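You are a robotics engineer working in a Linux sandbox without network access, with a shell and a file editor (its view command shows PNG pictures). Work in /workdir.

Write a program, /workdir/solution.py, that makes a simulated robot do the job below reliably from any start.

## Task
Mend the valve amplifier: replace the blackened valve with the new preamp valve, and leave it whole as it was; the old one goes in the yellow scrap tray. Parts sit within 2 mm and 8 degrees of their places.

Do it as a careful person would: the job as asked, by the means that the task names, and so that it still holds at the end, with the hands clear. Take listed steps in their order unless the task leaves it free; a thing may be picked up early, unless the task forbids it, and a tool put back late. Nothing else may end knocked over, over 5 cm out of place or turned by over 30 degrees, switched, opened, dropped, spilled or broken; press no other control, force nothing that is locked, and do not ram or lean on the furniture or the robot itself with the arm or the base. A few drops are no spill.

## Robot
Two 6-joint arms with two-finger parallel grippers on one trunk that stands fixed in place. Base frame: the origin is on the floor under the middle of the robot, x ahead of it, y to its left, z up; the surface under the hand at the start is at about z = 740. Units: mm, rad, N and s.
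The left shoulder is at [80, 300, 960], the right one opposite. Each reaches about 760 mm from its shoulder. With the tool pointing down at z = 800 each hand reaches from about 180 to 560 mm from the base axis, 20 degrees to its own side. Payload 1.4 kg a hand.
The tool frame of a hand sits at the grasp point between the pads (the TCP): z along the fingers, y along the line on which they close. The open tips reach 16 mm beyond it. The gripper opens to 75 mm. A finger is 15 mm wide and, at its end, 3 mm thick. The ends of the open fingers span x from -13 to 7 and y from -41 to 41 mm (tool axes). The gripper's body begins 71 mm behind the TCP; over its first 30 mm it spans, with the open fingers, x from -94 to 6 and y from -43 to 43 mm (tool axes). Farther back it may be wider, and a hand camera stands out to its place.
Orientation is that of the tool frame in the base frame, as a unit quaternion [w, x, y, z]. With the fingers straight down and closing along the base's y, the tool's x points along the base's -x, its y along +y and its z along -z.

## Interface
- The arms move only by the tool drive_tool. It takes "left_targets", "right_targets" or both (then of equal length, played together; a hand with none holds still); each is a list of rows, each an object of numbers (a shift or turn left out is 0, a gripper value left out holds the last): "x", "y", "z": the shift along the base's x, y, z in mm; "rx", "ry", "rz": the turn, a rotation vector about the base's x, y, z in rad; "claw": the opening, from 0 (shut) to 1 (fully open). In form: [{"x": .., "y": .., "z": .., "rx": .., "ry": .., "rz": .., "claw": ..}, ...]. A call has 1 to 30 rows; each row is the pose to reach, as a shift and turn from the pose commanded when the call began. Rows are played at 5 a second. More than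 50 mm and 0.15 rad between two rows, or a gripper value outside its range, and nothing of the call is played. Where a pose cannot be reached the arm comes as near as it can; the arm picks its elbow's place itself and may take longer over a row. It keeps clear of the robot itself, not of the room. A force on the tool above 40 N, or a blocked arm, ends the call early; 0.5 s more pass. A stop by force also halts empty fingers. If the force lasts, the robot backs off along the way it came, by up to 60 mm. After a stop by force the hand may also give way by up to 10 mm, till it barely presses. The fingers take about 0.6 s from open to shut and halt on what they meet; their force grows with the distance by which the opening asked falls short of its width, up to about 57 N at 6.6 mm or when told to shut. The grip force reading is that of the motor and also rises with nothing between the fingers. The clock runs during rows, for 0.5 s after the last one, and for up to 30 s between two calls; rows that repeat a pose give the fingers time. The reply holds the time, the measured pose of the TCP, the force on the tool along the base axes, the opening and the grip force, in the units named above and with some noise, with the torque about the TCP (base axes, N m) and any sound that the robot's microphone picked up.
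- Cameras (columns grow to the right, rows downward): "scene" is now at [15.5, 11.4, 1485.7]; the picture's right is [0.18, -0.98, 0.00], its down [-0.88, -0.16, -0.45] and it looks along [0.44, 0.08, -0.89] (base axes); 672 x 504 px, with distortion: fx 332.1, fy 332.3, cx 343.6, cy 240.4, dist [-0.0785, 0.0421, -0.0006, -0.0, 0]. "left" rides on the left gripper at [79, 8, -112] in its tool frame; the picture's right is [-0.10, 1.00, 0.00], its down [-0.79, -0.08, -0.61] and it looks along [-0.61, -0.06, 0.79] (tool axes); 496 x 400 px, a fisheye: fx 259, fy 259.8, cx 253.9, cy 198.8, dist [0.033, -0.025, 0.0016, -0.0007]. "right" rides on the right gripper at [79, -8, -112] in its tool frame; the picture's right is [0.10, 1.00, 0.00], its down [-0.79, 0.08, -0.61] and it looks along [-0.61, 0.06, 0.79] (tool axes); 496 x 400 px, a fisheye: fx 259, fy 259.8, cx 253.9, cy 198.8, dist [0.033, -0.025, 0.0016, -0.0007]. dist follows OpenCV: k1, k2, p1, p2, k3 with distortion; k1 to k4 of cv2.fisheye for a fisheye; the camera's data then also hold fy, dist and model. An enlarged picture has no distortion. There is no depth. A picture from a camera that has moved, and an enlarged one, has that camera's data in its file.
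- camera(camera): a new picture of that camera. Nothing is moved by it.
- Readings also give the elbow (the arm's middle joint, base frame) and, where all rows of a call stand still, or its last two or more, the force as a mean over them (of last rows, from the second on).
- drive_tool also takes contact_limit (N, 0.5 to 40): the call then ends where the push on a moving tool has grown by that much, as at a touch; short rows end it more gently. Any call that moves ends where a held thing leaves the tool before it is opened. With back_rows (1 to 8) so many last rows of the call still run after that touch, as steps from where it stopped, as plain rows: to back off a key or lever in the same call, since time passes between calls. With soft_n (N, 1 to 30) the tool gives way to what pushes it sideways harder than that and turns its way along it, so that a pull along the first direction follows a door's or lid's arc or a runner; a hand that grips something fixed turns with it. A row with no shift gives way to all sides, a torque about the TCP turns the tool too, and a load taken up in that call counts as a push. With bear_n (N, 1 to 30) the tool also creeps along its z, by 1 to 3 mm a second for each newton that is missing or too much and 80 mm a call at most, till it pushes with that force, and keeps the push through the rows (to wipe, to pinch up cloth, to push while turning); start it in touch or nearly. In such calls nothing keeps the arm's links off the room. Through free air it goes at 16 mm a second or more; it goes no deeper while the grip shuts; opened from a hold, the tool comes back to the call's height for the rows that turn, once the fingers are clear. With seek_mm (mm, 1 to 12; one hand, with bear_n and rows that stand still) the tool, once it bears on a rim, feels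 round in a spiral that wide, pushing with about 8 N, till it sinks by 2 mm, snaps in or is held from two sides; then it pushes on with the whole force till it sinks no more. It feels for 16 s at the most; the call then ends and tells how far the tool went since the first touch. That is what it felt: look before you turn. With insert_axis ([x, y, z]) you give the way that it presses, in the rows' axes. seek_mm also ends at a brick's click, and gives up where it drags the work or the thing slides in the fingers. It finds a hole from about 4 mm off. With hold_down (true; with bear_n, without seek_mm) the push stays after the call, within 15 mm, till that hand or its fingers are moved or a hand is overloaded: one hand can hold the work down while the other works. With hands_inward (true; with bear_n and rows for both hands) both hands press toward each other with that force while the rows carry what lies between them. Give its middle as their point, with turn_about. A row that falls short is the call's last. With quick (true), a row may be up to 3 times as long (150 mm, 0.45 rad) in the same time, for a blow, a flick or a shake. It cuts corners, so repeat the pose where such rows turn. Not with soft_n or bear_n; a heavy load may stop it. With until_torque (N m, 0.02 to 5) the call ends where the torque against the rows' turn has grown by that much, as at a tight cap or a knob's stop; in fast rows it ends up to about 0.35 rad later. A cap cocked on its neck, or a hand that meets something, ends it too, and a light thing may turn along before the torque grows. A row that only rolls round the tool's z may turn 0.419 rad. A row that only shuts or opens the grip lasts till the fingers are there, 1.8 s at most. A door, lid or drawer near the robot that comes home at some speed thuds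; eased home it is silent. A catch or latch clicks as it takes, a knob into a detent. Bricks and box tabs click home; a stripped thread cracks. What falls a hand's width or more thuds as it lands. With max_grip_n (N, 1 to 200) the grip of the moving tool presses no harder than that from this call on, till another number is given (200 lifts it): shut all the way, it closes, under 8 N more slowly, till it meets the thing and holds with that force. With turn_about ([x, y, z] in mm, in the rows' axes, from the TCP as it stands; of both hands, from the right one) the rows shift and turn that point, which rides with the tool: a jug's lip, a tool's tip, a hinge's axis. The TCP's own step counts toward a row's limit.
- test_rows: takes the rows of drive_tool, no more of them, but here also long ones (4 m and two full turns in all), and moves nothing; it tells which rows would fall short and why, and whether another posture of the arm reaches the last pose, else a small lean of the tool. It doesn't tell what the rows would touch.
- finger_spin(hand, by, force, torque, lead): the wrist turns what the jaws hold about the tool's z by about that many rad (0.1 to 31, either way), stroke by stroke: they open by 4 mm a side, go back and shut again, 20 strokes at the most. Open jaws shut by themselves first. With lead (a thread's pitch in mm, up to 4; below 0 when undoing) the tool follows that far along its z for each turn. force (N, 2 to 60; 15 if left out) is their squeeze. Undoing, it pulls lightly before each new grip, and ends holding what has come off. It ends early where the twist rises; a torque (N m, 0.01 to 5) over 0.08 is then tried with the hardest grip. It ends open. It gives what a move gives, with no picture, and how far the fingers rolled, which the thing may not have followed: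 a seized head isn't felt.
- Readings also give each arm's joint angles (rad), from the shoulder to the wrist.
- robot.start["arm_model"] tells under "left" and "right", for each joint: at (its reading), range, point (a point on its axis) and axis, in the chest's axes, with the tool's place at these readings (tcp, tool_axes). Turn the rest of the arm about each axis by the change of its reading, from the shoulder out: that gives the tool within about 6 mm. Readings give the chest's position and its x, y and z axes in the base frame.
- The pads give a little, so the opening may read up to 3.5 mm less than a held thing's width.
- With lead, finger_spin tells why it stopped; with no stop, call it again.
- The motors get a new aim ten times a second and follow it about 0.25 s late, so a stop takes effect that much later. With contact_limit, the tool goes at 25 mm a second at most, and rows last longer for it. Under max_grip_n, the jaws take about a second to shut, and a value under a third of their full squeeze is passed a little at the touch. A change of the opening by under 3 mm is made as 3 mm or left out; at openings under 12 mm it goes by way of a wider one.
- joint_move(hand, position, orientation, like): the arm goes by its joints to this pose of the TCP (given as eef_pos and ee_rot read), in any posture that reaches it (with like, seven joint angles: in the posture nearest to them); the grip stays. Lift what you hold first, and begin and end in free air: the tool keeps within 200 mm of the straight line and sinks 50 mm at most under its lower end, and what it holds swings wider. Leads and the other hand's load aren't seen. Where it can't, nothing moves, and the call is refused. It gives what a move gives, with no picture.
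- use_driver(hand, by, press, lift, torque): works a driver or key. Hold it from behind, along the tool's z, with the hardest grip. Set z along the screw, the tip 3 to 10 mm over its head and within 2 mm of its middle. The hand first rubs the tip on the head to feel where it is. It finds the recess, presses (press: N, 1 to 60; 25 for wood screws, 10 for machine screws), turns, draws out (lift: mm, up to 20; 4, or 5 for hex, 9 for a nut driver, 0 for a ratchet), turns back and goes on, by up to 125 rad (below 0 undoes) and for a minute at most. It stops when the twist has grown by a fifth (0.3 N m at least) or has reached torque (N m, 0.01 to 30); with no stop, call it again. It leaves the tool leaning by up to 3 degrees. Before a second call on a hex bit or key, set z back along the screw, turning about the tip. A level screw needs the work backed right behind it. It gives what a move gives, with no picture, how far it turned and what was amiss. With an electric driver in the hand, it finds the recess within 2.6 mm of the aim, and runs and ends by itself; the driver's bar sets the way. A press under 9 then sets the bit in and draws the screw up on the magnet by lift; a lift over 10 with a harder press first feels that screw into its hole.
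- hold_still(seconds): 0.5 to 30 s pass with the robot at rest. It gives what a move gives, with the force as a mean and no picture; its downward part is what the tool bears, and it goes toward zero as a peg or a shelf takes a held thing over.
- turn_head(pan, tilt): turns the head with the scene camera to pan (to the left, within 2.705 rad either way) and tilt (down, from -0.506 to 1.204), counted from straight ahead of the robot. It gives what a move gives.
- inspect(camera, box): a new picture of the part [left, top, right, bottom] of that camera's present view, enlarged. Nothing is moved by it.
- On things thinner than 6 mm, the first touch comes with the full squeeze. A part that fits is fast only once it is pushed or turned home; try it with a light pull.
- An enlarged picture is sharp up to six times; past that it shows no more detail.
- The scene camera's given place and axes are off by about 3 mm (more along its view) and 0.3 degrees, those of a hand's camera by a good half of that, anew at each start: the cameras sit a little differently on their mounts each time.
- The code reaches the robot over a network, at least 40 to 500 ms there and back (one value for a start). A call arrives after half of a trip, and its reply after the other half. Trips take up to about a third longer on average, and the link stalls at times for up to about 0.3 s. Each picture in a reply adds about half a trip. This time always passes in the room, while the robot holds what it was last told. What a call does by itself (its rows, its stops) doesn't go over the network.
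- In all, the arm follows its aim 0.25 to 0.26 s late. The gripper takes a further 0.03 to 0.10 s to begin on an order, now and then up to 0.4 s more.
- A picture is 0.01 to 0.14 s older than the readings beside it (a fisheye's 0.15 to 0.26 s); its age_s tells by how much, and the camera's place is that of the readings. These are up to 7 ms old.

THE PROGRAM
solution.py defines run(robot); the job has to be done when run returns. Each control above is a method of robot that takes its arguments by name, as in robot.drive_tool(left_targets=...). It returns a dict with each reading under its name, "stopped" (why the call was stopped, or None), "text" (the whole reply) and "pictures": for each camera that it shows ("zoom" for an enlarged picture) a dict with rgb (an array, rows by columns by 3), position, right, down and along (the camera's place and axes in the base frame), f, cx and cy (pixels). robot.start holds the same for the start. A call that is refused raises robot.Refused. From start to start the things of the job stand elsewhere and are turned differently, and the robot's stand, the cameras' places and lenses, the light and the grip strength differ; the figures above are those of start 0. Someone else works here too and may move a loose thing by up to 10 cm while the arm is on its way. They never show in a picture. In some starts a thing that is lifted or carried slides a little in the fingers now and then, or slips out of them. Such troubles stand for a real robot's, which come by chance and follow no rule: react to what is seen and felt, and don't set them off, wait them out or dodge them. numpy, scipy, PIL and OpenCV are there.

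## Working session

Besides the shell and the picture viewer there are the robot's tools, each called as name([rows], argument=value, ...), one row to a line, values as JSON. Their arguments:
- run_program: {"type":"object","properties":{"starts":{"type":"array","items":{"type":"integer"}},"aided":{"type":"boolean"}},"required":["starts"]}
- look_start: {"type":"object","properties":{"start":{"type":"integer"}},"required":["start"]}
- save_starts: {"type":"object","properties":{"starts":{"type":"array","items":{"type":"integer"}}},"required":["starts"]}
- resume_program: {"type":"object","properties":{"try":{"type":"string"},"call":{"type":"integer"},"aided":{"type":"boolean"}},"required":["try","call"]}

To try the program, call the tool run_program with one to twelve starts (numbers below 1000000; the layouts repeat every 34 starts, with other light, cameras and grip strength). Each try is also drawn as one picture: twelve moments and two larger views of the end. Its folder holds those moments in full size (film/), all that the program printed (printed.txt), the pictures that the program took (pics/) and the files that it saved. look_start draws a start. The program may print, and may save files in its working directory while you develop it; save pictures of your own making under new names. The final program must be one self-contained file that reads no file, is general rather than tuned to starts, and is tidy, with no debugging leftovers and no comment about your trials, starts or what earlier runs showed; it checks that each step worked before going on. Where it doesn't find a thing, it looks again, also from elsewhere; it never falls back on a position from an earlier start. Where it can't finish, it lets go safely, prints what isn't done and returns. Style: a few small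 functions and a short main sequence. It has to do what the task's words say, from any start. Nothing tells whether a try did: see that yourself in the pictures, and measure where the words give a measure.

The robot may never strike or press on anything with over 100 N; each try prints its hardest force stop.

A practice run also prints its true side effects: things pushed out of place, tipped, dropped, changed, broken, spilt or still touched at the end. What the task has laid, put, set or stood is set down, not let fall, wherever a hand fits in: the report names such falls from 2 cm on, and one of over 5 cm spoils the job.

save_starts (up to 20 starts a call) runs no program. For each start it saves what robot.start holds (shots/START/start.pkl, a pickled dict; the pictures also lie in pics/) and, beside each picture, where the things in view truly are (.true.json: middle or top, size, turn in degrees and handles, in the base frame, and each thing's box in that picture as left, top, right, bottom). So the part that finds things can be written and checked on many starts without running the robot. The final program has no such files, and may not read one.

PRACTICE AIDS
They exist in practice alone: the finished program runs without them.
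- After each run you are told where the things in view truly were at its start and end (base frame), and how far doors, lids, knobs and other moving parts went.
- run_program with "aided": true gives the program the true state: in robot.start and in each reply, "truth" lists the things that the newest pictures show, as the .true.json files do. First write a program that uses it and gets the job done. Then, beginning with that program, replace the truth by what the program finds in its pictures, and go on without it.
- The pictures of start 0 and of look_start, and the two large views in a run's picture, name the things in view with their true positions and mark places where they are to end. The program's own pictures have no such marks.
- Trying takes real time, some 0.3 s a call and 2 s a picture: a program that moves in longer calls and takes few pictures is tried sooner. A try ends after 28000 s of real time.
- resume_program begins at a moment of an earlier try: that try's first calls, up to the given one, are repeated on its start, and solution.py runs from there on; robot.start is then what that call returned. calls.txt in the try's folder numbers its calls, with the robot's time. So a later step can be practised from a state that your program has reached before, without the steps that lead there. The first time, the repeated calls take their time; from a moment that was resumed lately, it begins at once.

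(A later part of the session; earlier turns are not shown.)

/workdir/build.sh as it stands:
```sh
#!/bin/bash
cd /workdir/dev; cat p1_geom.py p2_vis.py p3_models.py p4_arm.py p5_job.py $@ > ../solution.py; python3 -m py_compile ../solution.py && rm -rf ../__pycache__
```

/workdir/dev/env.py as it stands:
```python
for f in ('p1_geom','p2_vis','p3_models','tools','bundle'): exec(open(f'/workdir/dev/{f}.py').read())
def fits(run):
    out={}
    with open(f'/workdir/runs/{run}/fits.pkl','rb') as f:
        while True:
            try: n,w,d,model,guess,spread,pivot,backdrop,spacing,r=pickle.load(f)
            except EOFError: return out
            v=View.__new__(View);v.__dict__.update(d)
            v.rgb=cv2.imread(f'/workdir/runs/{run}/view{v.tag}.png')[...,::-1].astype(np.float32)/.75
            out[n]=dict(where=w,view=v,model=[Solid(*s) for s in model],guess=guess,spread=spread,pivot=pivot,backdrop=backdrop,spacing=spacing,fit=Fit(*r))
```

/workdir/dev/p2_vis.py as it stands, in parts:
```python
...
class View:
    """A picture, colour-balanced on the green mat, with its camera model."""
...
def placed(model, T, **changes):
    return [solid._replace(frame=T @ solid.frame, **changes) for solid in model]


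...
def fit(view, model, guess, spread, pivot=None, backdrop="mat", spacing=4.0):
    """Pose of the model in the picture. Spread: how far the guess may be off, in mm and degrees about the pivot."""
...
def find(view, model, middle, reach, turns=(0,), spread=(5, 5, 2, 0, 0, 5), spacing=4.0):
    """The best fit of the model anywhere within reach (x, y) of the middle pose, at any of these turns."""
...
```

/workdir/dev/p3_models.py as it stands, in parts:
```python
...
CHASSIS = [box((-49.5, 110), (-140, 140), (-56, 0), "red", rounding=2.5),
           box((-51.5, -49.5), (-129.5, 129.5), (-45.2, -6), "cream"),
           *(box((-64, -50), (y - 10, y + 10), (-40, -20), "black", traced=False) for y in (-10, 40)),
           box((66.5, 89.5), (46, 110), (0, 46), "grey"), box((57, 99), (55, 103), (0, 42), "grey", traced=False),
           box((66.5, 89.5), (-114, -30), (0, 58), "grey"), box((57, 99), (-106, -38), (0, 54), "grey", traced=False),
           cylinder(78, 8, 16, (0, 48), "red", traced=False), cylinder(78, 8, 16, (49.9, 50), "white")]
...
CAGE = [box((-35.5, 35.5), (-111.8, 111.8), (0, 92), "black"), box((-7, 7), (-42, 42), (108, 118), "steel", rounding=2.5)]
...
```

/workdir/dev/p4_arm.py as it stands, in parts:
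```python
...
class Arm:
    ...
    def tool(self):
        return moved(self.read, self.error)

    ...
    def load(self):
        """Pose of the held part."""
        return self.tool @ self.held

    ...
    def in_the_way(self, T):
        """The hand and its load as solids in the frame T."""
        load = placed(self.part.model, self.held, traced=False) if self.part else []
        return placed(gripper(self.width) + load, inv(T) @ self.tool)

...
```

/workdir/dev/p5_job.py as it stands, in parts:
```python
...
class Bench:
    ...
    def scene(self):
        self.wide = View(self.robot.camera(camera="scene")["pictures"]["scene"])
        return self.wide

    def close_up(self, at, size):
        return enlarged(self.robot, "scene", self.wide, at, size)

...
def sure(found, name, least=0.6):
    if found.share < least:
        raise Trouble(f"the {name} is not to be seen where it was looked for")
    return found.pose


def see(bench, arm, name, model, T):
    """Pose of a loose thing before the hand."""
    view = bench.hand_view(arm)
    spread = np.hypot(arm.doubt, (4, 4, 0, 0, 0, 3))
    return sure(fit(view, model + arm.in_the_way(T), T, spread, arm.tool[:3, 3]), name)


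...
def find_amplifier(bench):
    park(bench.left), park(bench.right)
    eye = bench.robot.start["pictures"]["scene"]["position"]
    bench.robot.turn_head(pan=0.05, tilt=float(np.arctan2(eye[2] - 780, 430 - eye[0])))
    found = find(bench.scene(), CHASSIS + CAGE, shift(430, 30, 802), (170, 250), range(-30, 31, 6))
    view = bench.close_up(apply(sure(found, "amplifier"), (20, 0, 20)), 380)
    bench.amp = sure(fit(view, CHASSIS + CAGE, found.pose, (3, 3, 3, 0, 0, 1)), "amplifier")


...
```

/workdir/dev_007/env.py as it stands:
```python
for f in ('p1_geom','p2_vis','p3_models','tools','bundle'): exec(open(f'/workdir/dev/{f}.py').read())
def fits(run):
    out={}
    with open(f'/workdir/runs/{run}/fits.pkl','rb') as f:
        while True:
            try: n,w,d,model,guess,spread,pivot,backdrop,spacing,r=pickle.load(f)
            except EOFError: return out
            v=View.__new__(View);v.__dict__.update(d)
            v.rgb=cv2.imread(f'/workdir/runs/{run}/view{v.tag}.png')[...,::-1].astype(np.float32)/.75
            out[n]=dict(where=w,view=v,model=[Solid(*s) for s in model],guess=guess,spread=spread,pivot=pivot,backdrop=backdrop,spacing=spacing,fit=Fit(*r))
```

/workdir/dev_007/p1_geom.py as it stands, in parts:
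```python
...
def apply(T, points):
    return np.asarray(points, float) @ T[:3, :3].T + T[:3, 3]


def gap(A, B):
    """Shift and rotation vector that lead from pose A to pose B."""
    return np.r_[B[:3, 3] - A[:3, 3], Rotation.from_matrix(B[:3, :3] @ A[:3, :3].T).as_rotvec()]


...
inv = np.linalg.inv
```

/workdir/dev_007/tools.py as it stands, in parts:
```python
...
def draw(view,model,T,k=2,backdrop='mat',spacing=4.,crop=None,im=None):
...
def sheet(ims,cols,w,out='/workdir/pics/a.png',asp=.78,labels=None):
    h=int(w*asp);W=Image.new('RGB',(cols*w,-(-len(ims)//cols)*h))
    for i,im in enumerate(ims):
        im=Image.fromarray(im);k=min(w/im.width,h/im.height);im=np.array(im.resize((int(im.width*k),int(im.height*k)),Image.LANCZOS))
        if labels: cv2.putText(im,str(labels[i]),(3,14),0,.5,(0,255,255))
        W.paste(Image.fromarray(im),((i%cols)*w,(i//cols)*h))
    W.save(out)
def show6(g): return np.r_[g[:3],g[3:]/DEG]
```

View /workdir/pics/a.png

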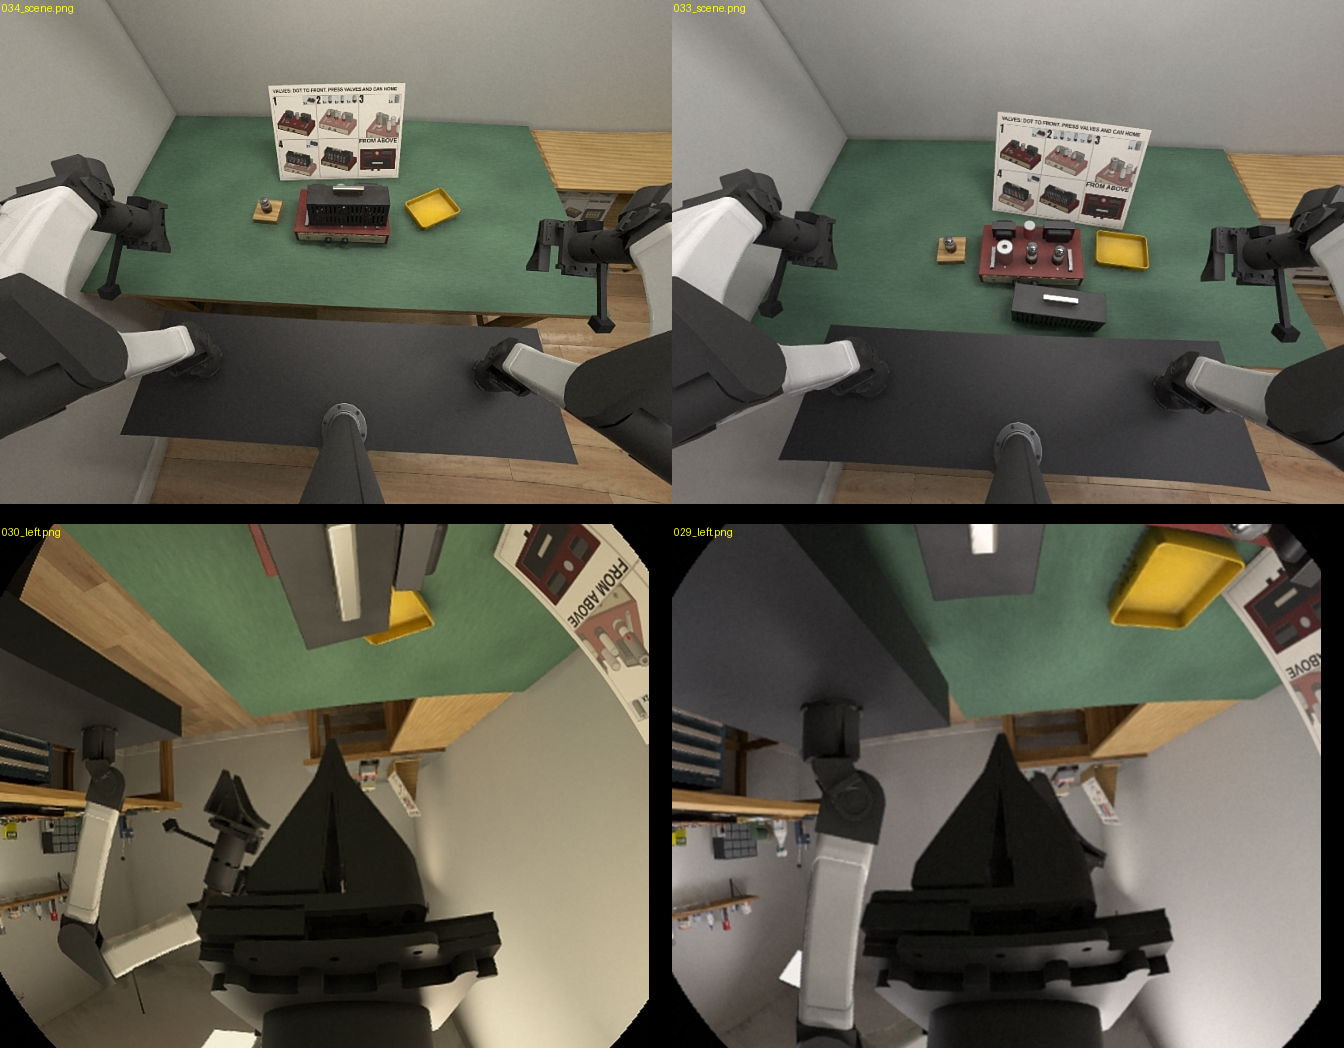

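```bash
cd /workdir && cat > dev/t1.py <<'E'
exec(open('/workdir/dev/env.py').read())
import time
ims=[]
for run,pic,last in (('013_start2','034_scene.png',(476,28)),('013_start6','033_scene.png',(244,-135))):
    F=fits(run); amp=F[4]['fit'].pose
    v=View(load(f'{run}/pics/{pic}'))
    for level in (0,-62):
        t=time.time()
        mid=amp.copy(); mid[:2,3]=last; mid[2,3]+=level
        r=find(v,CAGE,mid,(100,100),range(-40,41,8),spread=(6,6,6,6,6,5))
        print(run,level,show6(gap(np.eye(4),r.pose)),r.share,r.count,time.time()-t)
        m=CAGE+placed(CHASSIS,inv(r.pose)@amp,traced=False)
        r=fit(v,m,r.pose,(6,6,6,6,6,5),apply(r.pose,(0,0,80)))
        print('   ',show6(gap(np.eye(4),r.pose)),apply(r.pose,(0,0,59)),r.share,r.count)
        ims.append(draw(v,m,r.pose,5,'mat',4,30))
sheet(ims,2,700)
E
python3 dev/t1.py
```

```text
013_start2 0 [412.07  36.68 801.78   0.09  10.25   1.08] 0.5789473684210527 132 0.5804426670074463
    [387.64  28.58 825.05  -1.66  30.75   0.21] [417.8   30.26 875.73] 0.6530612244897959 128
013_start2 -62 [451.59   4.46 750.9   -4.6    9.46  -1.32] 0.558252427184466 115 0.5982217788696289
    [423.36  10.45 777.65  -4.04  30.88  -2.42] [453.7   13.75 828.15] 0.4368932038834951 90
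013_start6 0 [235.93 -72.15 789.04   5.3    0.83  -4.19] 0.6140350877192983 140 0.6157033443450928
    [237.57 -72.71 783.15   6.59   1.06  -4.02] [238.41 -79.51 841.75] 0.6444444444444445 145
013_start6 -62 [246.8  -88.69 744.97   1.24   2.79  -4.53] 0.5921052631578947 135 0.6071357727050781
    [246.48 -88.43 745.49   1.4    2.85  -4.41] [249.36 -89.98 804.4 ] 0.6330275229357798 138
```

View /workdir/pics/a.png

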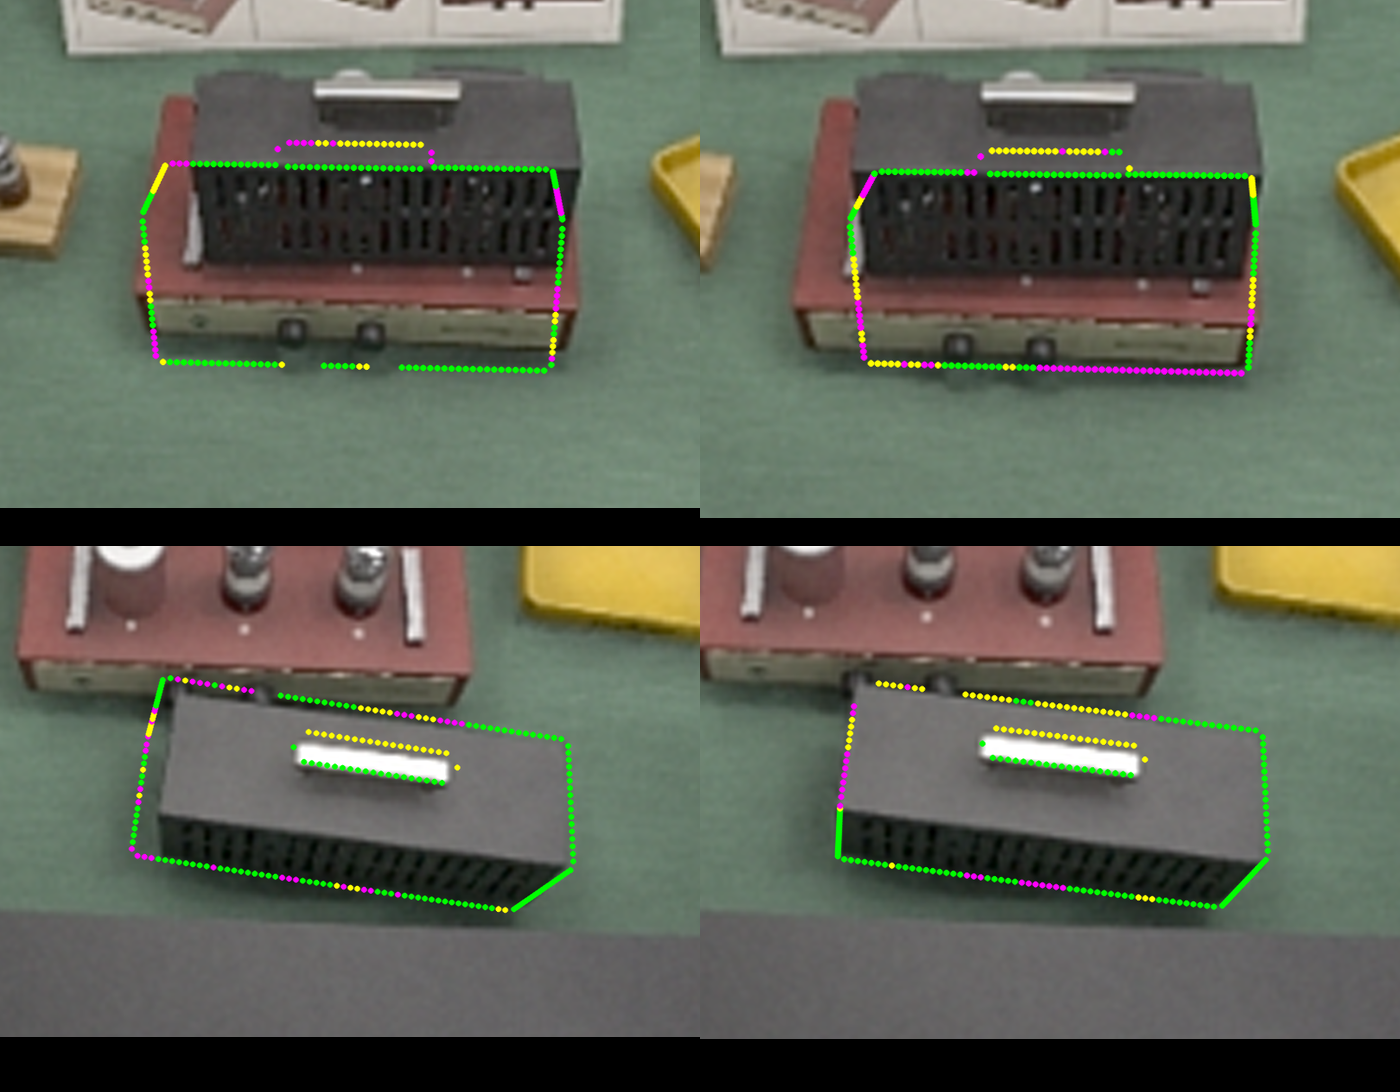

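```bash
cd /workdir && python3 - <<'E'
s=open('dev/p5_job.py').read()
s=s.replace('''    return sure(fit(view, model + arm.in_the_way(T), T, spread, arm.tool[:3, 3]), name)''','''    return sure(fit(view, model + arm.in_the_way(T), T, spread, arm.tool[:3, 3], spacing=3), name)''')
s=s.replace('''                bench.scene()
                return False''','''                bench.scene()
                bench.close_up(apply(bench.amp, (-30, 0, 0)), 600)
                return False''')
open('dev/p5_job.py','w').write(s)
E
./build.sh pz_debug.py
```

```text
(no output)
```

run_program(starts=[0,1,3,4,5,7,8,9,10,11,12,13], aided=true)

```text
start 0: the program ran to its end; ended at 412 s after 230 calls; force stops 0; side effects: none; picture: runs/014_start0/film.png
truly, at the start (base frame, mm): valve cage middle [427.0, 30.0, 861.0], turned -90.0 degrees; preamp valve middle [483.0, 269.0, 784.0], turned -90.0 degrees; power valve middle [427.0, 30.0, 833.0], turned -90.0 degrees; rectifier valve middle [427.0, -40.0, 829.0], turned -90.0 degrees; shield can middle [427.0, 100.0, 835.0], turned -90.0 degrees; yellow scrap tray top [492.0, -245.0, 744.0], turned -86.0 degrees; valve stand middle [483.0, 269.0, 752.0], turned -90.0 degrees; yellow scrap tray middle [492.0, -245.0, 755.0], turned -86.0 degrees; valve amplifier middle [450.0, 30.0, 800.0], turned -90.0 degrees; leaflet middle [729.0, 22.0, 873.0], turned -74.0 degrees
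truly, at the end (base frame, mm): valve cage middle [427.0, 30.0, 861.0], turned -90.0 degrees; power valve middle [427.0, 30.0, 833.0], turned -90.0 degrees; rectifier valve middle [427.0, -40.0, 829.0], turned -90.0 degrees; shield can middle [427.0, 100.0, 835.0], turned -95.0 degrees; blackened valve middle [496.0, -240.0, 760.0], turned -77.0 degrees; yellow scrap tray top [492.0, -245.0, 744.0], turned -86.0 degrees; valve stand middle [483.0, 269.0, 752.0], turned -90.0 degrees; yellow scrap tray middle [492.0, -245.0, 755.0], turned -86.0 degrees

start 1: the program ran to its end; ended at 353 s after 225 calls; force stops 0; side effects: none; picture: runs/014_start1/film.png
truly, at the start (base frame, mm): valve cage middle [377.0, 80.0, 861.0], turned -90.0 degrees; preamp valve middle [430.0, 327.0, 784.0], turned -87.0 degrees; rectifier valve middle [377.0, 10.0, 829.0], turned -90.0 degrees; shield can middle [377.0, 150.0, 835.0], turned -90.0 degrees; yellow scrap tray top [440.0, -190.0, 744.0], turned -90.0 degrees; valve stand middle [430.0, 327.0, 752.0], turned -87.0 degrees; yellow scrap tray middle [440.0, -190.0, 755.0], turned -90.0 degrees; valve amplifier middle [400.0, 80.0, 800.0], turned -90.0 degrees; leaflet middle [679.0, -17.0, 873.0], turned -109.0 degrees
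truly, at the end (base frame, mm): valve cage middle [377.0, 79.0, 861.0], turned -90.0 degrees; power valve middle [377.0, 80.0, 833.0], turned -90.0 degrees; rectifier valve middle [377.0, 10.0, 829.0], turned -90.0 degrees; shield can middle [377.0, 150.0, 835.0], turned -94.0 degrees; blackened valve middle [448.0, -186.0, 760.0], turned -78.0 degrees; yellow scrap tray top [440.0, -190.0, 744.0], turned -90.0 degrees; valve stand middle [431.0, 328.0, 752.0], turned -87.0 degrees; yellow scrap tray middle [440.0, -190.0, 755.0], turned -90.0 degrees; valve amplifier middle [400.0, 80.0, 800.0], turned -90.0 degrees

start 3: the program ran to its end; ended at 349 s after 207 calls; force stops 0; side effects: va cage is still touched; picture: runs/014_start3/film.png
truly, at the start (base frame, mm): valve cage middle [377.0, 30.0, 861.0], turned -90.0 degrees; preamp valve middle [430.0, 260.0, 784.0], turned -90.0 degrees; power valve middle [377.0, 30.0, 833.0], turned -90.0 degrees; shield can middle [377.0, 100.0, 835.0], turned -90.0 degrees; yellow scrap tray top [446.0, -227.0, 744.0], turned -105.0 degrees; valve stand middle [430.0, 260.0, 752.0], turned -90.0 degrees; yellow scrap tray middle [446.0, -227.0, 755.0], turned -105.0 degrees; valve amplifier middle [400.0, 30.0, 800.0], turned -90.0 degrees; leaflet middle [679.0, 27.0, 873.0], turned -104.0 degrees
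truly, at the end (base frame, mm): valve cage middle [377.0, 34.0, 944.0], turned -90.0 degrees; preamp valve middle [377.0, 100.0, 824.0], turned -90.0 degrees; power valve middle [377.0, 30.0, 833.0], turned -90.0 degrees; rectifier valve middle [377.0, -40.0, 829.0], turned -90.0 degrees; shield can middle [377.0, 100.0, 835.0], turned -93.0 degrees; blackened valve middle [452.0, -213.0, 760.0], turned -73.0 degrees; yellow scrap tray top [446.0, -227.0, 744.0], turned -105.0 degrees; valve amplifier middle [400.0, 30.0, 800.0], turned -90.0 degrees; yellow scrap tray middle [446.0, -227.0, 755.0], turned -105.0 degrees; leaflet middle [679.0, 27.0, 873.0], turned -104.0 degrees; valve stand middle [431.0, 260.0, 752.0], turned -90.0 degrees

start 4: the program ran to its end; ended at 397 s after 247 calls; force stops 0; side effects: none; picture: runs/014_start4/film.png
truly, at the start (base frame, mm): valve cage middle [477.0, 80.0, 861.0], turned -90.0 degrees; preamp valve middle [529.0, 319.0, 784.0], turned -86.0 degrees; power valve middle [477.0, 80.0, 833.0], turned -90.0 degrees; rectifier valve middle [477.0, 10.0, 829.0], turned -90.0 degrees; shield can middle [477.0, 150.0, 835.0], turned -90.0 degrees; yellow scrap tray top [540.0, -190.0, 744.0], turned -90.0 degrees; valve stand middle [529.0, 319.0, 752.0], turned -86.0 degrees; yellow scrap tray middle [540.0, -190.0, 755.0], turned -90.0 degrees; valve amplifier middle [500.0, 80.0, 800.0], turned -90.0 degrees; leaflet middle [759.0, -25.0, 873.0], turned -76.0 degrees
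truly, at the end (base frame, mm): valve cage middle [477.0, 79.0, 861.0], turned -90.0 degrees; power valve middle [477.0, 80.0, 833.0], turned -90.0 degrees; rectifier valve middle [477.0, 10.0, 829.0], turned -90.0 degrees; shield can middle [477.0, 150.0, 835.0], turned -92.0 degrees; blackened valve middle [545.0, -185.0, 760.0], turned -80.0 degrees; yellow scrap tray top [540.0, -190.0, 744.0], turned -90.0 degrees; valve stand middle [529.0, 321.0, 752.0], turned -86.0 degrees; yellow scrap tray middle [540.0, -190.0, 755.0], turned -90.0 degrees; valve amplifier middle [500.0, 80.0, 800.0], turned -90.0 degrees

start 5: the program ran to its end; ended at 345 s after 241 calls; force stops 0; side effects: none; picture: runs/014_start5/film.png
truly, at the start (base frame, mm): valve cage middle [427.0, 80.0, 861.0], turned -90.0 degrees; preamp valve middle [477.0, 309.0, 784.0], turned -57.0 degrees; power valve middle [427.0, 80.0, 833.0], turned -90.0 degrees; rectifier valve middle [427.0, 10.0, 829.0], turned -90.0 degrees; shield can middle [427.0, 150.0, 835.0], turned -90.0 degrees; yellow scrap tray top [487.0, -216.0, 744.0], turned -80.0 degrees; valve stand middle [477.0, 309.0, 752.0], turned -57.0 degrees; yellow scrap tray middle [487.0, -216.0, 755.0], turned -80.0 degrees; valve amplifier middle [450.0, 80.0, 800.0], turned -90.0 degrees; leaflet middle [706.0, 43.0, 873.0], turned -79.0 degrees
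truly, at the end (base frame, mm): valve cage middle [427.0, 80.0, 861.0], turned -90.0 degrees; power valve middle [427.0, 80.0, 833.0], turned -90.0 degrees; rectifier valve middle [427.0, 10.0, 829.0], turned -90.0 degrees; shield can middle [427.0, 150.0, 835.0], turned -94.0 degrees; blackened valve middle [497.0, -216.0, 760.0], turned -79.0 degrees; yellow scrap tray top [487.0, -216.0, 744.0], turned -80.0 degrees; valve stand middle [478.0, 308.0, 752.0], turned -57.0 degrees; yellow scrap tray middle [487.0, -216.0, 755.0], turned -80.0 degrees; valve amplifier middle [450.0, 80.0, 800.0], turned -90.0 degrees

start 7: the program ran to its end; ended at 371 s after 241 calls; force stops 0; side effects: none; picture: runs/014_start7/film.png
truly, at the start (base frame, mm): valve cage middle [427.0, 80.0, 861.0], turned -90.0 degrees; preamp valve middle [480.0, 310.0, 784.0], turned -90.0 degrees; power valve middle [427.0, 80.0, 833.0], turned -90.0 degrees; rectifier valve middle [427.0, 10.0, 829.0], turned -90.0 degrees; shield can middle [427.0, 150.0, 835.0], turned -90.0 degrees; yellow scrap tray top [511.0, -185.0, 744.0], turned -92.0 degrees; valve stand middle [480.0, 310.0, 752.0], turned -90.0 degrees; yellow scrap tray middle [511.0, -185.0, 755.0], turned -92.0 degrees; valve amplifier middle [450.0, 80.0, 800.0], turned -90.0 degrees; leaflet middle [717.0, 93.0, 873.0], turned -96.0 degrees
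truly, at the end (base frame, mm): valve cage middle [427.0, 80.0, 861.0], turned -90.0 degrees; power valve middle [427.0, 80.0, 833.0], turned -90.0 degrees; rectifier valve middle [427.0, 10.0, 829.0], turned -90.0 degrees; shield can middle [427.0, 150.0, 835.0], turned -95.0 degrees; blackened valve middle [513.0, -183.0, 760.0], turned -81.0 degrees; yellow scrap tray top [511.0, -185.0, 744.0], turned -92.0 degrees; valve stand middle [481.0, 310.0, 752.0], turned -90.0 degrees; yellow scrap tray middle [511.0, -185.0, 755.0], turned -92.0 degrees; valve amplifier middle [450.0, 80.0, 800.0], turned -90.0 degrees

start 8: the program ran to its end; ended at 370 s after 241 calls; force stops 0; side effects: none; picture: runs/014_start8/film.png
truly, at the start (base frame, mm): valve cage middle [377.0, 30.0, 861.0], turned -90.0 degrees; preamp valve middle [425.0, 276.0, 784.0], turned -96.0 degrees; power valve middle [377.0, 30.0, 833.0], turned -90.0 degrees; rectifier valve middle [377.0, -40.0, 829.0], turned -90.0 degrees; shield can middle [377.0, 100.0, 835.0], turned -90.0 degrees; yellow scrap tray top [442.0, -253.0, 744.0], turned -93.0 degrees; valve stand middle [425.0, 276.0, 752.0], turned -96.0 degrees; yellow scrap tray middle [442.0, -253.0, 755.0], turned -93.0 degrees; valve amplifier middle [400.0, 30.0, 800.0], turned -90.0 degrees; leaflet middle [667.0, 29.0, 873.0], turned -80.0 degrees
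truly, at the end (base frame, mm): valve cage middle [377.0, 31.0, 861.0], turned -90.0 degrees; power valve middle [377.0, 30.0, 833.0], turned -90.0 degrees; rectifier valve middle [377.0, -40.0, 829.0], turned -90.0 degrees; shield can middle [377.0, 100.0, 835.0], turned -96.0 degrees; blackened valve middle [453.0, -253.0, 760.0], turned -81.0 degrees; yellow scrap tray top [442.0, -253.0, 744.0], turned -93.0 degrees; valve stand middle [425.0, 276.0, 752.0], turned -96.0 degrees; yellow scrap tray middle [442.0, -253.0, 755.0], turned -93.0 degrees

start 9: the program ran to its end; ended at 295 s after 209 calls; force stops 0; side effects: va cage is still touched; picture: runs/014_start9/film.png
truly, at the start (base frame, mm): valve cage middle [427.0, -20.0, 861.0], turned -90.0 degrees; preamp valve middle [480.0, 210.0, 784.0], turned -90.0 degrees; power valve middle [427.0, -20.0, 833.0], turned -90.0 degrees; rectifier valve middle [427.0, -90.0, 829.0], turned -90.0 degrees; shield can middle [427.0, 50.0, 835.0], turned -90.0 degrees; yellow scrap tray top [484.0, -270.0, 744.0], turned -75.0 degrees; yellow scrap tray middle [484.0, -270.0, 755.0], turned -75.0 degrees; valve stand middle [480.0, 210.0, 752.0], turned -90.0 degrees; valve amplifier middle [450.0, -20.0, 800.0], turned -90.0 degrees; leaflet middle [736.0, -40.0, 873.0], turned -78.0 degrees
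truly, at the end (base frame, mm): valve cage middle [431.0, -69.0, 964.0], turned -90.0 degrees; preamp valve middle [427.0, 50.0, 824.0], turned -90.0 degrees; power valve middle [427.0, -20.0, 833.0], turned -90.0 degrees; rectifier valve middle [427.0, -90.0, 829.0], turned -90.0 degrees; shield can middle [427.0, 50.0, 835.0], turned -92.0 degrees; blackened valve middle [492.0, -265.0, 760.0], turned -78.0 degrees; yellow scrap tray top [484.0, -270.0, 744.0], turned -75.0 degrees; valve amplifier middle [450.0, -20.0, 800.0], turned -90.0 degrees; yellow scrap tray middle [484.0, -270.0, 755.0], turned -75.0 degrees; leaflet middle [736.0, -40.0, 873.0], turned -78.0 degrees; valve stand middle [480.0, 209.0, 752.0], turned -90.0 degrees

start 10: the program ran to its end; ended at 430 s after 239 calls; force stops 0; side effects: none; picture: runs/014_start10/film.png
truly, at the start (base frame, mm): valve cage middle [427.0, 30.0, 861.0], turned -90.0 degrees; preamp valve middle [474.0, 288.0, 784.0], turned -84.0 degrees; power valve middle [427.0, 30.0, 833.0], turned -90.0 degrees; rectifier valve middle [427.0, -40.0, 829.0], turned -90.0 degrees; shield can middle [427.0, 100.0, 835.0], turned -90.0 degrees; yellow scrap tray top [484.0, -222.0, 744.0], turned -97.0 degrees; valve stand middle [474.0, 288.0, 752.0], turned -84.0 degrees; yellow scrap tray middle [484.0, -222.0, 755.0], turned -97.0 degrees; valve amplifier middle [450.0, 30.0, 800.0], turned -90.0 degrees; leaflet middle [696.0, -60.0, 873.0], turned -81.0 degrees
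truly, at the end (base frame, mm): valve cage middle [427.0, 30.0, 861.0], turned -90.0 degrees; power valve middle [427.0, 30.0, 833.0], turned -90.0 degrees; rectifier valve middle [427.0, -40.0, 829.0], turned -90.0 degrees; shield can middle [427.0, 100.0, 835.0], turned -95.0 degrees; blackened valve middle [488.0, -216.0, 760.0], turned -81.0 degrees; yellow scrap tray top [484.0, -222.0, 744.0], turned -97.0 degrees; valve stand middle [474.0, 288.0, 752.0], turned -84.0 degrees; yellow scrap tray middle [484.0, -222.0, 755.0], turned -97.0 degrees

start 11: the program ran to its end; ended at 380 s after 238 calls; force stops 0; side effects: none; picture: runs/014_start11/film.png
truly, at the start (base frame, mm): valve cage middle [477.0, 80.0, 861.0], turned -90.0 degrees; preamp valve middle [524.0, 309.0, 784.0], turned -86.0 degrees; power valve middle [477.0, 80.0, 833.0], turned -90.0 degrees; rectifier valve middle [477.0, 10.0, 829.0], turned -90.0 degrees; shield can middle [477.0, 150.0, 835.0], turned -90.0 degrees; yellow scrap tray top [570.0, -213.0, 744.0], turned -106.0 degrees; valve stand middle [524.0, 309.0, 752.0], turned -86.0 degrees; yellow scrap tray middle [570.0, -213.0, 755.0], turned -106.0 degrees; valve amplifier middle [500.0, 80.0, 800.0], turned -90.0 degrees; leaflet middle [740.0, 139.0, 873.0], turned -98.0 degrees
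truly, at the end (base frame, mm): valve cage middle [477.0, 80.0, 861.0], turned -90.0 degrees; power valve middle [477.0, 80.0, 833.0], turned -90.0 degrees; rectifier valve middle [477.0, 10.0, 829.0], turned -90.0 degrees; shield can middle [477.0, 150.0, 835.0], turned -95.0 degrees; blackened valve middle [579.0, -215.0, 760.0], turned -79.0 degrees; yellow scrap tray top [570.0, -213.0, 744.0], turned -106.0 degrees; valve stand middle [524.0, 308.0, 752.0], turned -86.0 degrees; yellow scrap tray middle [570.0, -213.0, 755.0], turned -106.0 degrees

start 12: the program ran to its end; ended at 111 s after 73 calls; force stops 0; side effects: va shield is still touched; picture: runs/014_start12/film.png
truly, at the start (base frame, mm): valve cage middle [377.0, 30.0, 861.0], turned -90.0 degrees; preamp valve middle [423.0, 269.0, 784.0], turned -87.0 degrees; power valve middle [377.0, 30.0, 833.0], turned -90.0 degrees; rectifier valve middle [377.0, -40.0, 829.0], turned -90.0 degrees; shield can middle [377.0, 100.0, 835.0], turned -90.0 degrees; yellow scrap tray top [444.0, -244.0, 744.0], turned -80.0 degrees; valve stand middle [423.0, 269.0, 752.0], turned -87.0 degrees; yellow scrap tray middle [444.0, -244.0, 755.0], turned -80.0 degrees; valve amplifier middle [400.0, 30.0, 800.0], turned -90.0 degrees; leaflet middle [642.0, 49.0, 873.0], turned -86.0 degrees
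truly, at the end (base frame, mm): valve cage middle [255.0, -137.0, 799.0], turned -89.0 degrees; preamp valve middle [423.0, 269.0, 784.0], turned -87.0 degrees; power valve middle [377.0, 30.0, 833.0], turned -90.0 degrees; rectifier valve middle [377.0, -40.0, 829.0], turned -90.0 degrees; shield can middle [254.0, 191.0, 915.0], turned -164.0 degrees; blackened valve middle [377.0, 100.0, 824.0], turned -90.0 degrees; yellow scrap tray top [444.0, -244.0, 744.0], turned -80.0 degrees; valve amplifier middle [400.0, 30.0, 800.0], turned -90.0 degrees; valve stand middle [423.0, 269.0, 752.0], turned -87.0 degrees; yellow scrap tray middle [444.0, -244.0, 755.0], turned -80.0 degrees; leaflet middle [642.0, 49.0, 873.0], turned -86.0 degrees

start 13: the program ran to its end; ended at 333 s after 225 calls; force stops 0; side effects: none; picture: runs/014_start13/film.png
truly, at the start (base frame, mm): valve cage middle [377.0, 80.0, 861.0], turned -90.0 degrees; preamp valve middle [430.0, 310.0, 784.0], turned -90.0 degrees; power valve middle [377.0, 80.0, 833.0], turned -90.0 degrees; rectifier valve middle [377.0, 10.0, 829.0], turned -90.0 degrees; shield can middle [377.0, 150.0, 835.0], turned -90.0 degrees; yellow scrap tray top [435.0, -201.0, 744.0], turned -89.0 degrees; valve stand middle [430.0, 310.0, 752.0], turned -90.0 degrees; yellow scrap tray middle [435.0, -201.0, 755.0], turned -89.0 degrees; valve amplifier middle [400.0, 80.0, 800.0], turned -90.0 degrees; leaflet middle [644.0, -23.0, 873.0], turned -80.0 degrees
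truly, at the end (base frame, mm): valve cage middle [377.0, 80.0, 861.0], turned -90.0 degrees; power valve middle [377.0, 80.0, 833.0], turned -90.0 degrees; rectifier valve middle [377.0, 10.0, 829.0], turned -90.0 degrees; shield can middle [377.0, 150.0, 835.0], turned -92.0 degrees; blackened valve middle [437.0, -199.0, 760.0], turned -81.0 degrees; yellow scrap tray top [435.0, -201.0, 744.0], turned -89.0 degrees; valve stand middle [430.0, 310.0, 752.0], turned -90.0 degrees; yellow scrap tray middle [435.0, -201.0, 755.0], turned -89.0 degrees; valve amplifier middle [400.0, 80.0, 800.0], turned -90.0 degrees
```

```bash
cd /workdir; for s in 0 1 3 4 5 7 8 9 10 11 12 13; do echo "--- $s"; grep -E "TROUBLE|heard|HEARD|STOPPED|reach|limit" runs/014_start$s/printed.txt | sed -E 's/cmd \[[^]]*\] short \[[^]]*\]//' | cut -c1-210; done
```

```text
--- 0
#45 84.3 l set_opening<take<take_off<can_off tool [432.3 100.1 851.8]  F [ 2.1 -1.5  3.6] w 40.7 27.8 heard: pop
#80 148.6 r move<lift<take_off<scrap_old_valve tool [430.9 101.5 865.1]  F [ 1.  -0.9 -2.5] w 27.7 27.9 heard: pop
#132 237.8 l press<seat<fit_new_valve tool [427.8 100.9 842.1]  F [-4.3  2.1 21.4] w 27.7 33.5 heard: snap
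#184 327.4 l press<seat<can_on tool [432.1 101.3 846.3]  F [-6.   3.7 22.3] w 40.3 27.3 heard: snap
--- 1
#46 76.4 l set_opening<take<take_off<can_off tool [376.9 149.5 855.1]  F [-2.6  1.5  0.6] w 40.7 26.6 heard: pop
#82 133.2 r move<lift<take_off<scrap_old_valve tool [375.8 148.9 853.4]  F [ 0.5 -0.4 -2.7] w 27.9 26.2 heard: pop
#132 208.4 l press<seat<fit_new_valve tool [373.8 150.  845.9]  F [-6.2  2.2 21.9] w 27.7 31.5 heard: snap
#182 283.3 l press<seat<can_on tool [374.4 150.8 851.2]  F [-3.3  1.2 21.4] w 40.3 26.7 heard: snap
--- 3
#44 78.2 l move<lift<take_off<can_off tool [376.   98.1 855.8]  F [ 0.3  1.2 -2.4] w 40.7 26.8 heard: pop
#77 136.4 r move<lift<take_off<scrap_old_valve tool [375.   97.4 865.8]  F [ 0.   0.1 -3. ] w 27.8 29.2 heard: pop
#128 218.9 l press<seat<fit_new_valve tool [373.5  99.5 842.5]  F [-6.2  2.6 21.9] w 27.6 34.2 heard: snap
#180 302.0 l press<seat<can_on tool [374.   98.7 849.1]  F [-4.7  2.  16.4] w 40.2 27.2 heard: snap
TROUBLE the cage is not to be seen where it was looked for
TROUBLE the cage is not to be seen where it was looked for
TROUBLE the cage is not to be seen where it was looked for
--- 4
#48 80.3 l set_opening<take<take_off<can_off tool [476.8 146.4 847.6]  F [-5.3  2.  -0.3] w 40.5 26.8 heard: pop
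#82 137.1 r move<lift<take_off<scrap_old_valve tool [477.2 146.8 848.3]  F [ 0.4  0.6 -1.5] w 27.7 27.2 heard: pop
#99 168.4 r move<rise<travel<park<scrap_old_valve tool [ 555.1 -193.2  941.4]  F [-2.6 -0.7  1.1] w 43.9 0.0 right hand out of reach, approached as far as the arm can: row 7 (row 7: joint 4 at its end (1 is at 
#149 237.2 l press<seat<fit_new_valve tool [472.4 147.4 836.9]  F [-2.6  1.  21.6] w 27.7 31.2 heard: snap
#202 320.0 l press<seat<can_on tool [476.7 146.8 844.5]  F [-5.3  2.6 15.3] w 40.1 27.3 heard: snap
--- 5
#45 67.5 l move<lift<take_off<can_off tool [420.9 149.3 856.9]  F [-1.2  0.2 -3.1] w 40.5 25.7 heard: pop
TROUBLE the right hand's camera does not make out the amplifier
#86 133.7 r move<lift<take_off<scrap_old_valve tool [420.  150.6 855.9]  F [ 0.6  1.1 -2.5] w 27.9 26.6 heard: pop
#135 201.2 l press<seat<fit_new_valve tool [415.4 149.7 846.1]  F [-5.7  1.9 22.4] w 27.7 30.6 heard: snap
#197 281.7 l press<seat<can_on tool [419.8 149.9 850.1]  F [-6.4  0.8 19.1] w 40.1 27.5 heard: snap
--- 7
#45 75.1 l move<lift<take_off<can_off tool [425.7 151.2 859.1]  F [-2.   1.  -1.3] w 40.0 26.6 heard: pop
#79 129.8 r move<lift<take_off<scrap_old_valve tool [427.5 153.4 855.1]  F [ 0.  -1.2 -1.8] w 28.0 27.8 heard: pop
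#129 205.0 l press<seat<fit_new_valve tool [421.6 152.7 846.3]  F [-5.1  0.2 23.7] w 28.0 32.2 heard: snap
#194 296.7 l press<seat<can_on tool [424.9 151.9 851.1]  F [-2.2  0.3 16. ] w 40.0 26.7 heard: snap
--- 8
#46 72.7 l move<lift<take_off<can_off tool [380.9 101.6 857. ]  F [ 0.   0.7 -2.7] w 40.5 26.3 heard: pop
TROUBLE the right hand's camera does not make out the amplifier
#89 144.1 r move<lift<take_off<scrap_old_valve tool [378.4 103.  851. ]  F [ 0.3  0.2 -3.1] w 27.9 28.5 heard: pop
#137 214.7 l press<seat<fit_new_valve tool [378.  102.8 842.9]  F [-5.5  0.8 23.9] w 27.5 32.0 heard: snap
#197 299.8 l press<seat<can_on tool [380.2 102.5 847.1]  F [-3.6  1.1 17. ] w 40.1 27.6 heard: snap
--- 9
#44 65.7 l move<lift<take_off<can_off tool [427.6  52.3 846.4]  F [ 0.3  0.5 -2.3] w 40.5 27.4 heard: pop
#78 114.7 r move<lift<take_off<scrap_old_valve tool [424.9  50.2 844.8]  F [ 0.4  0.3 -3.2] w 27.9 27.9 heard: pop
#128 181.9 l press<seat<fit_new_valve tool [423.8  52.7 834.4]  F [-4.4  0.6 22.5] w 27.5 32.8 heard: snap
#183 254.4 l press<seat<can_on tool [427.2  52.4 841.4]  F [-3.2  0.3 17.8] w 40.1 27.4 heard: snap
TROUBLE the cage is not to be seen where it was looked for
TROUBLE the cage is not to be seen where it was looked for
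TROUBLE the cage is not to be seen where it was looked for
--- 10
#46 87.9 l move<lift<take_off<can_off tool [433.1  95.9 856.8]  F [ 4.6 -2.2 -0.5] w 40.2 28.8 heard: pop
#80 151.4 r move<lift<take_off<scrap_old_valve tool [431.   97.8 867.2]  F [-0.2 -0.2 -2.6] w 27.6 29.4 heard: pop
#144 258.6 l press<seat<fit_new_valve tool [427.   97.1 844. ]  F [-6.9  4.  24. ] w 27.8 32.7 heard: snap
#194 346.1 l press<seat<can_on tool [428.4  96.5 849.8]  F [-2.5  1.  18.8] w 40.2 26.0 heard: snap
--- 11
#45 76.3 l move<lift<take_off<can_off tool [480.7 147.1 850.5]  F [-0.5  0.3 -2.3] w 40.2 26.9 heard: pop
#77 130.2 r move<lift<take_off<scrap_old_valve tool [477.3 149.7 846.5]  F [-0.7 -2.7 -2.2] w 27.8 28.0 heard: pop
#94 160.1 r move<rise<travel<park<scrap_old_valve tool [ 586.  -216.9  864.3]  F [-1.5 -0.3  0.2] w 43.9 0.2 right hand out of reach, approached as far as the arm can: row 1 (row 1: the arm can't take that pose
#136 218.6 l press<seat<fit_new_valve tool [475.8 147.5 841.2]  F [-4.1  0.3 23.5] w 27.8 29.9 heard: snap
#190 301.5 l press<seat<can_on tool [477.4 146.4 846.8]  F [-1.8  0.9 16.7] w 40.0 29.8 heard: snap
--- 12
#40 63.0 l move<lift<take_off<can_off tool [383.1 102.1 855.2]  F [ 1.   0.9 -2.6] w 40.5 27.2 heard: pop
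TROUBLE the left hand does not get where it should
TROUBLE something is under the shield can
TROUBLE something is under the shield can
--- 13
#42 67.8 l set_opening<take<take_off<can_off tool [373.1 150.7 849.8]  F [-4.1  0.8 -0.1] w 40.3 26.2 heard: pop
#77 121.0 r set_opening<take<take_off<scrap_old_valve tool [373.7 152.5 848.7]  F [-2.2 -4.5  1.4] w 27.7 27.3 heard: pop
#129 193.7 l press<seat<fit_new_valve tool [369.5 149.9 841.9]  F [-4.7  2.9 23.5] w 27.7 32.4 heard: snap
#181 266.1 l press<seat<can_on tool [372.8 149.6 847.8]  F [-4.9  0.7 21.1] w 40.0 25.7 heard: snap
```

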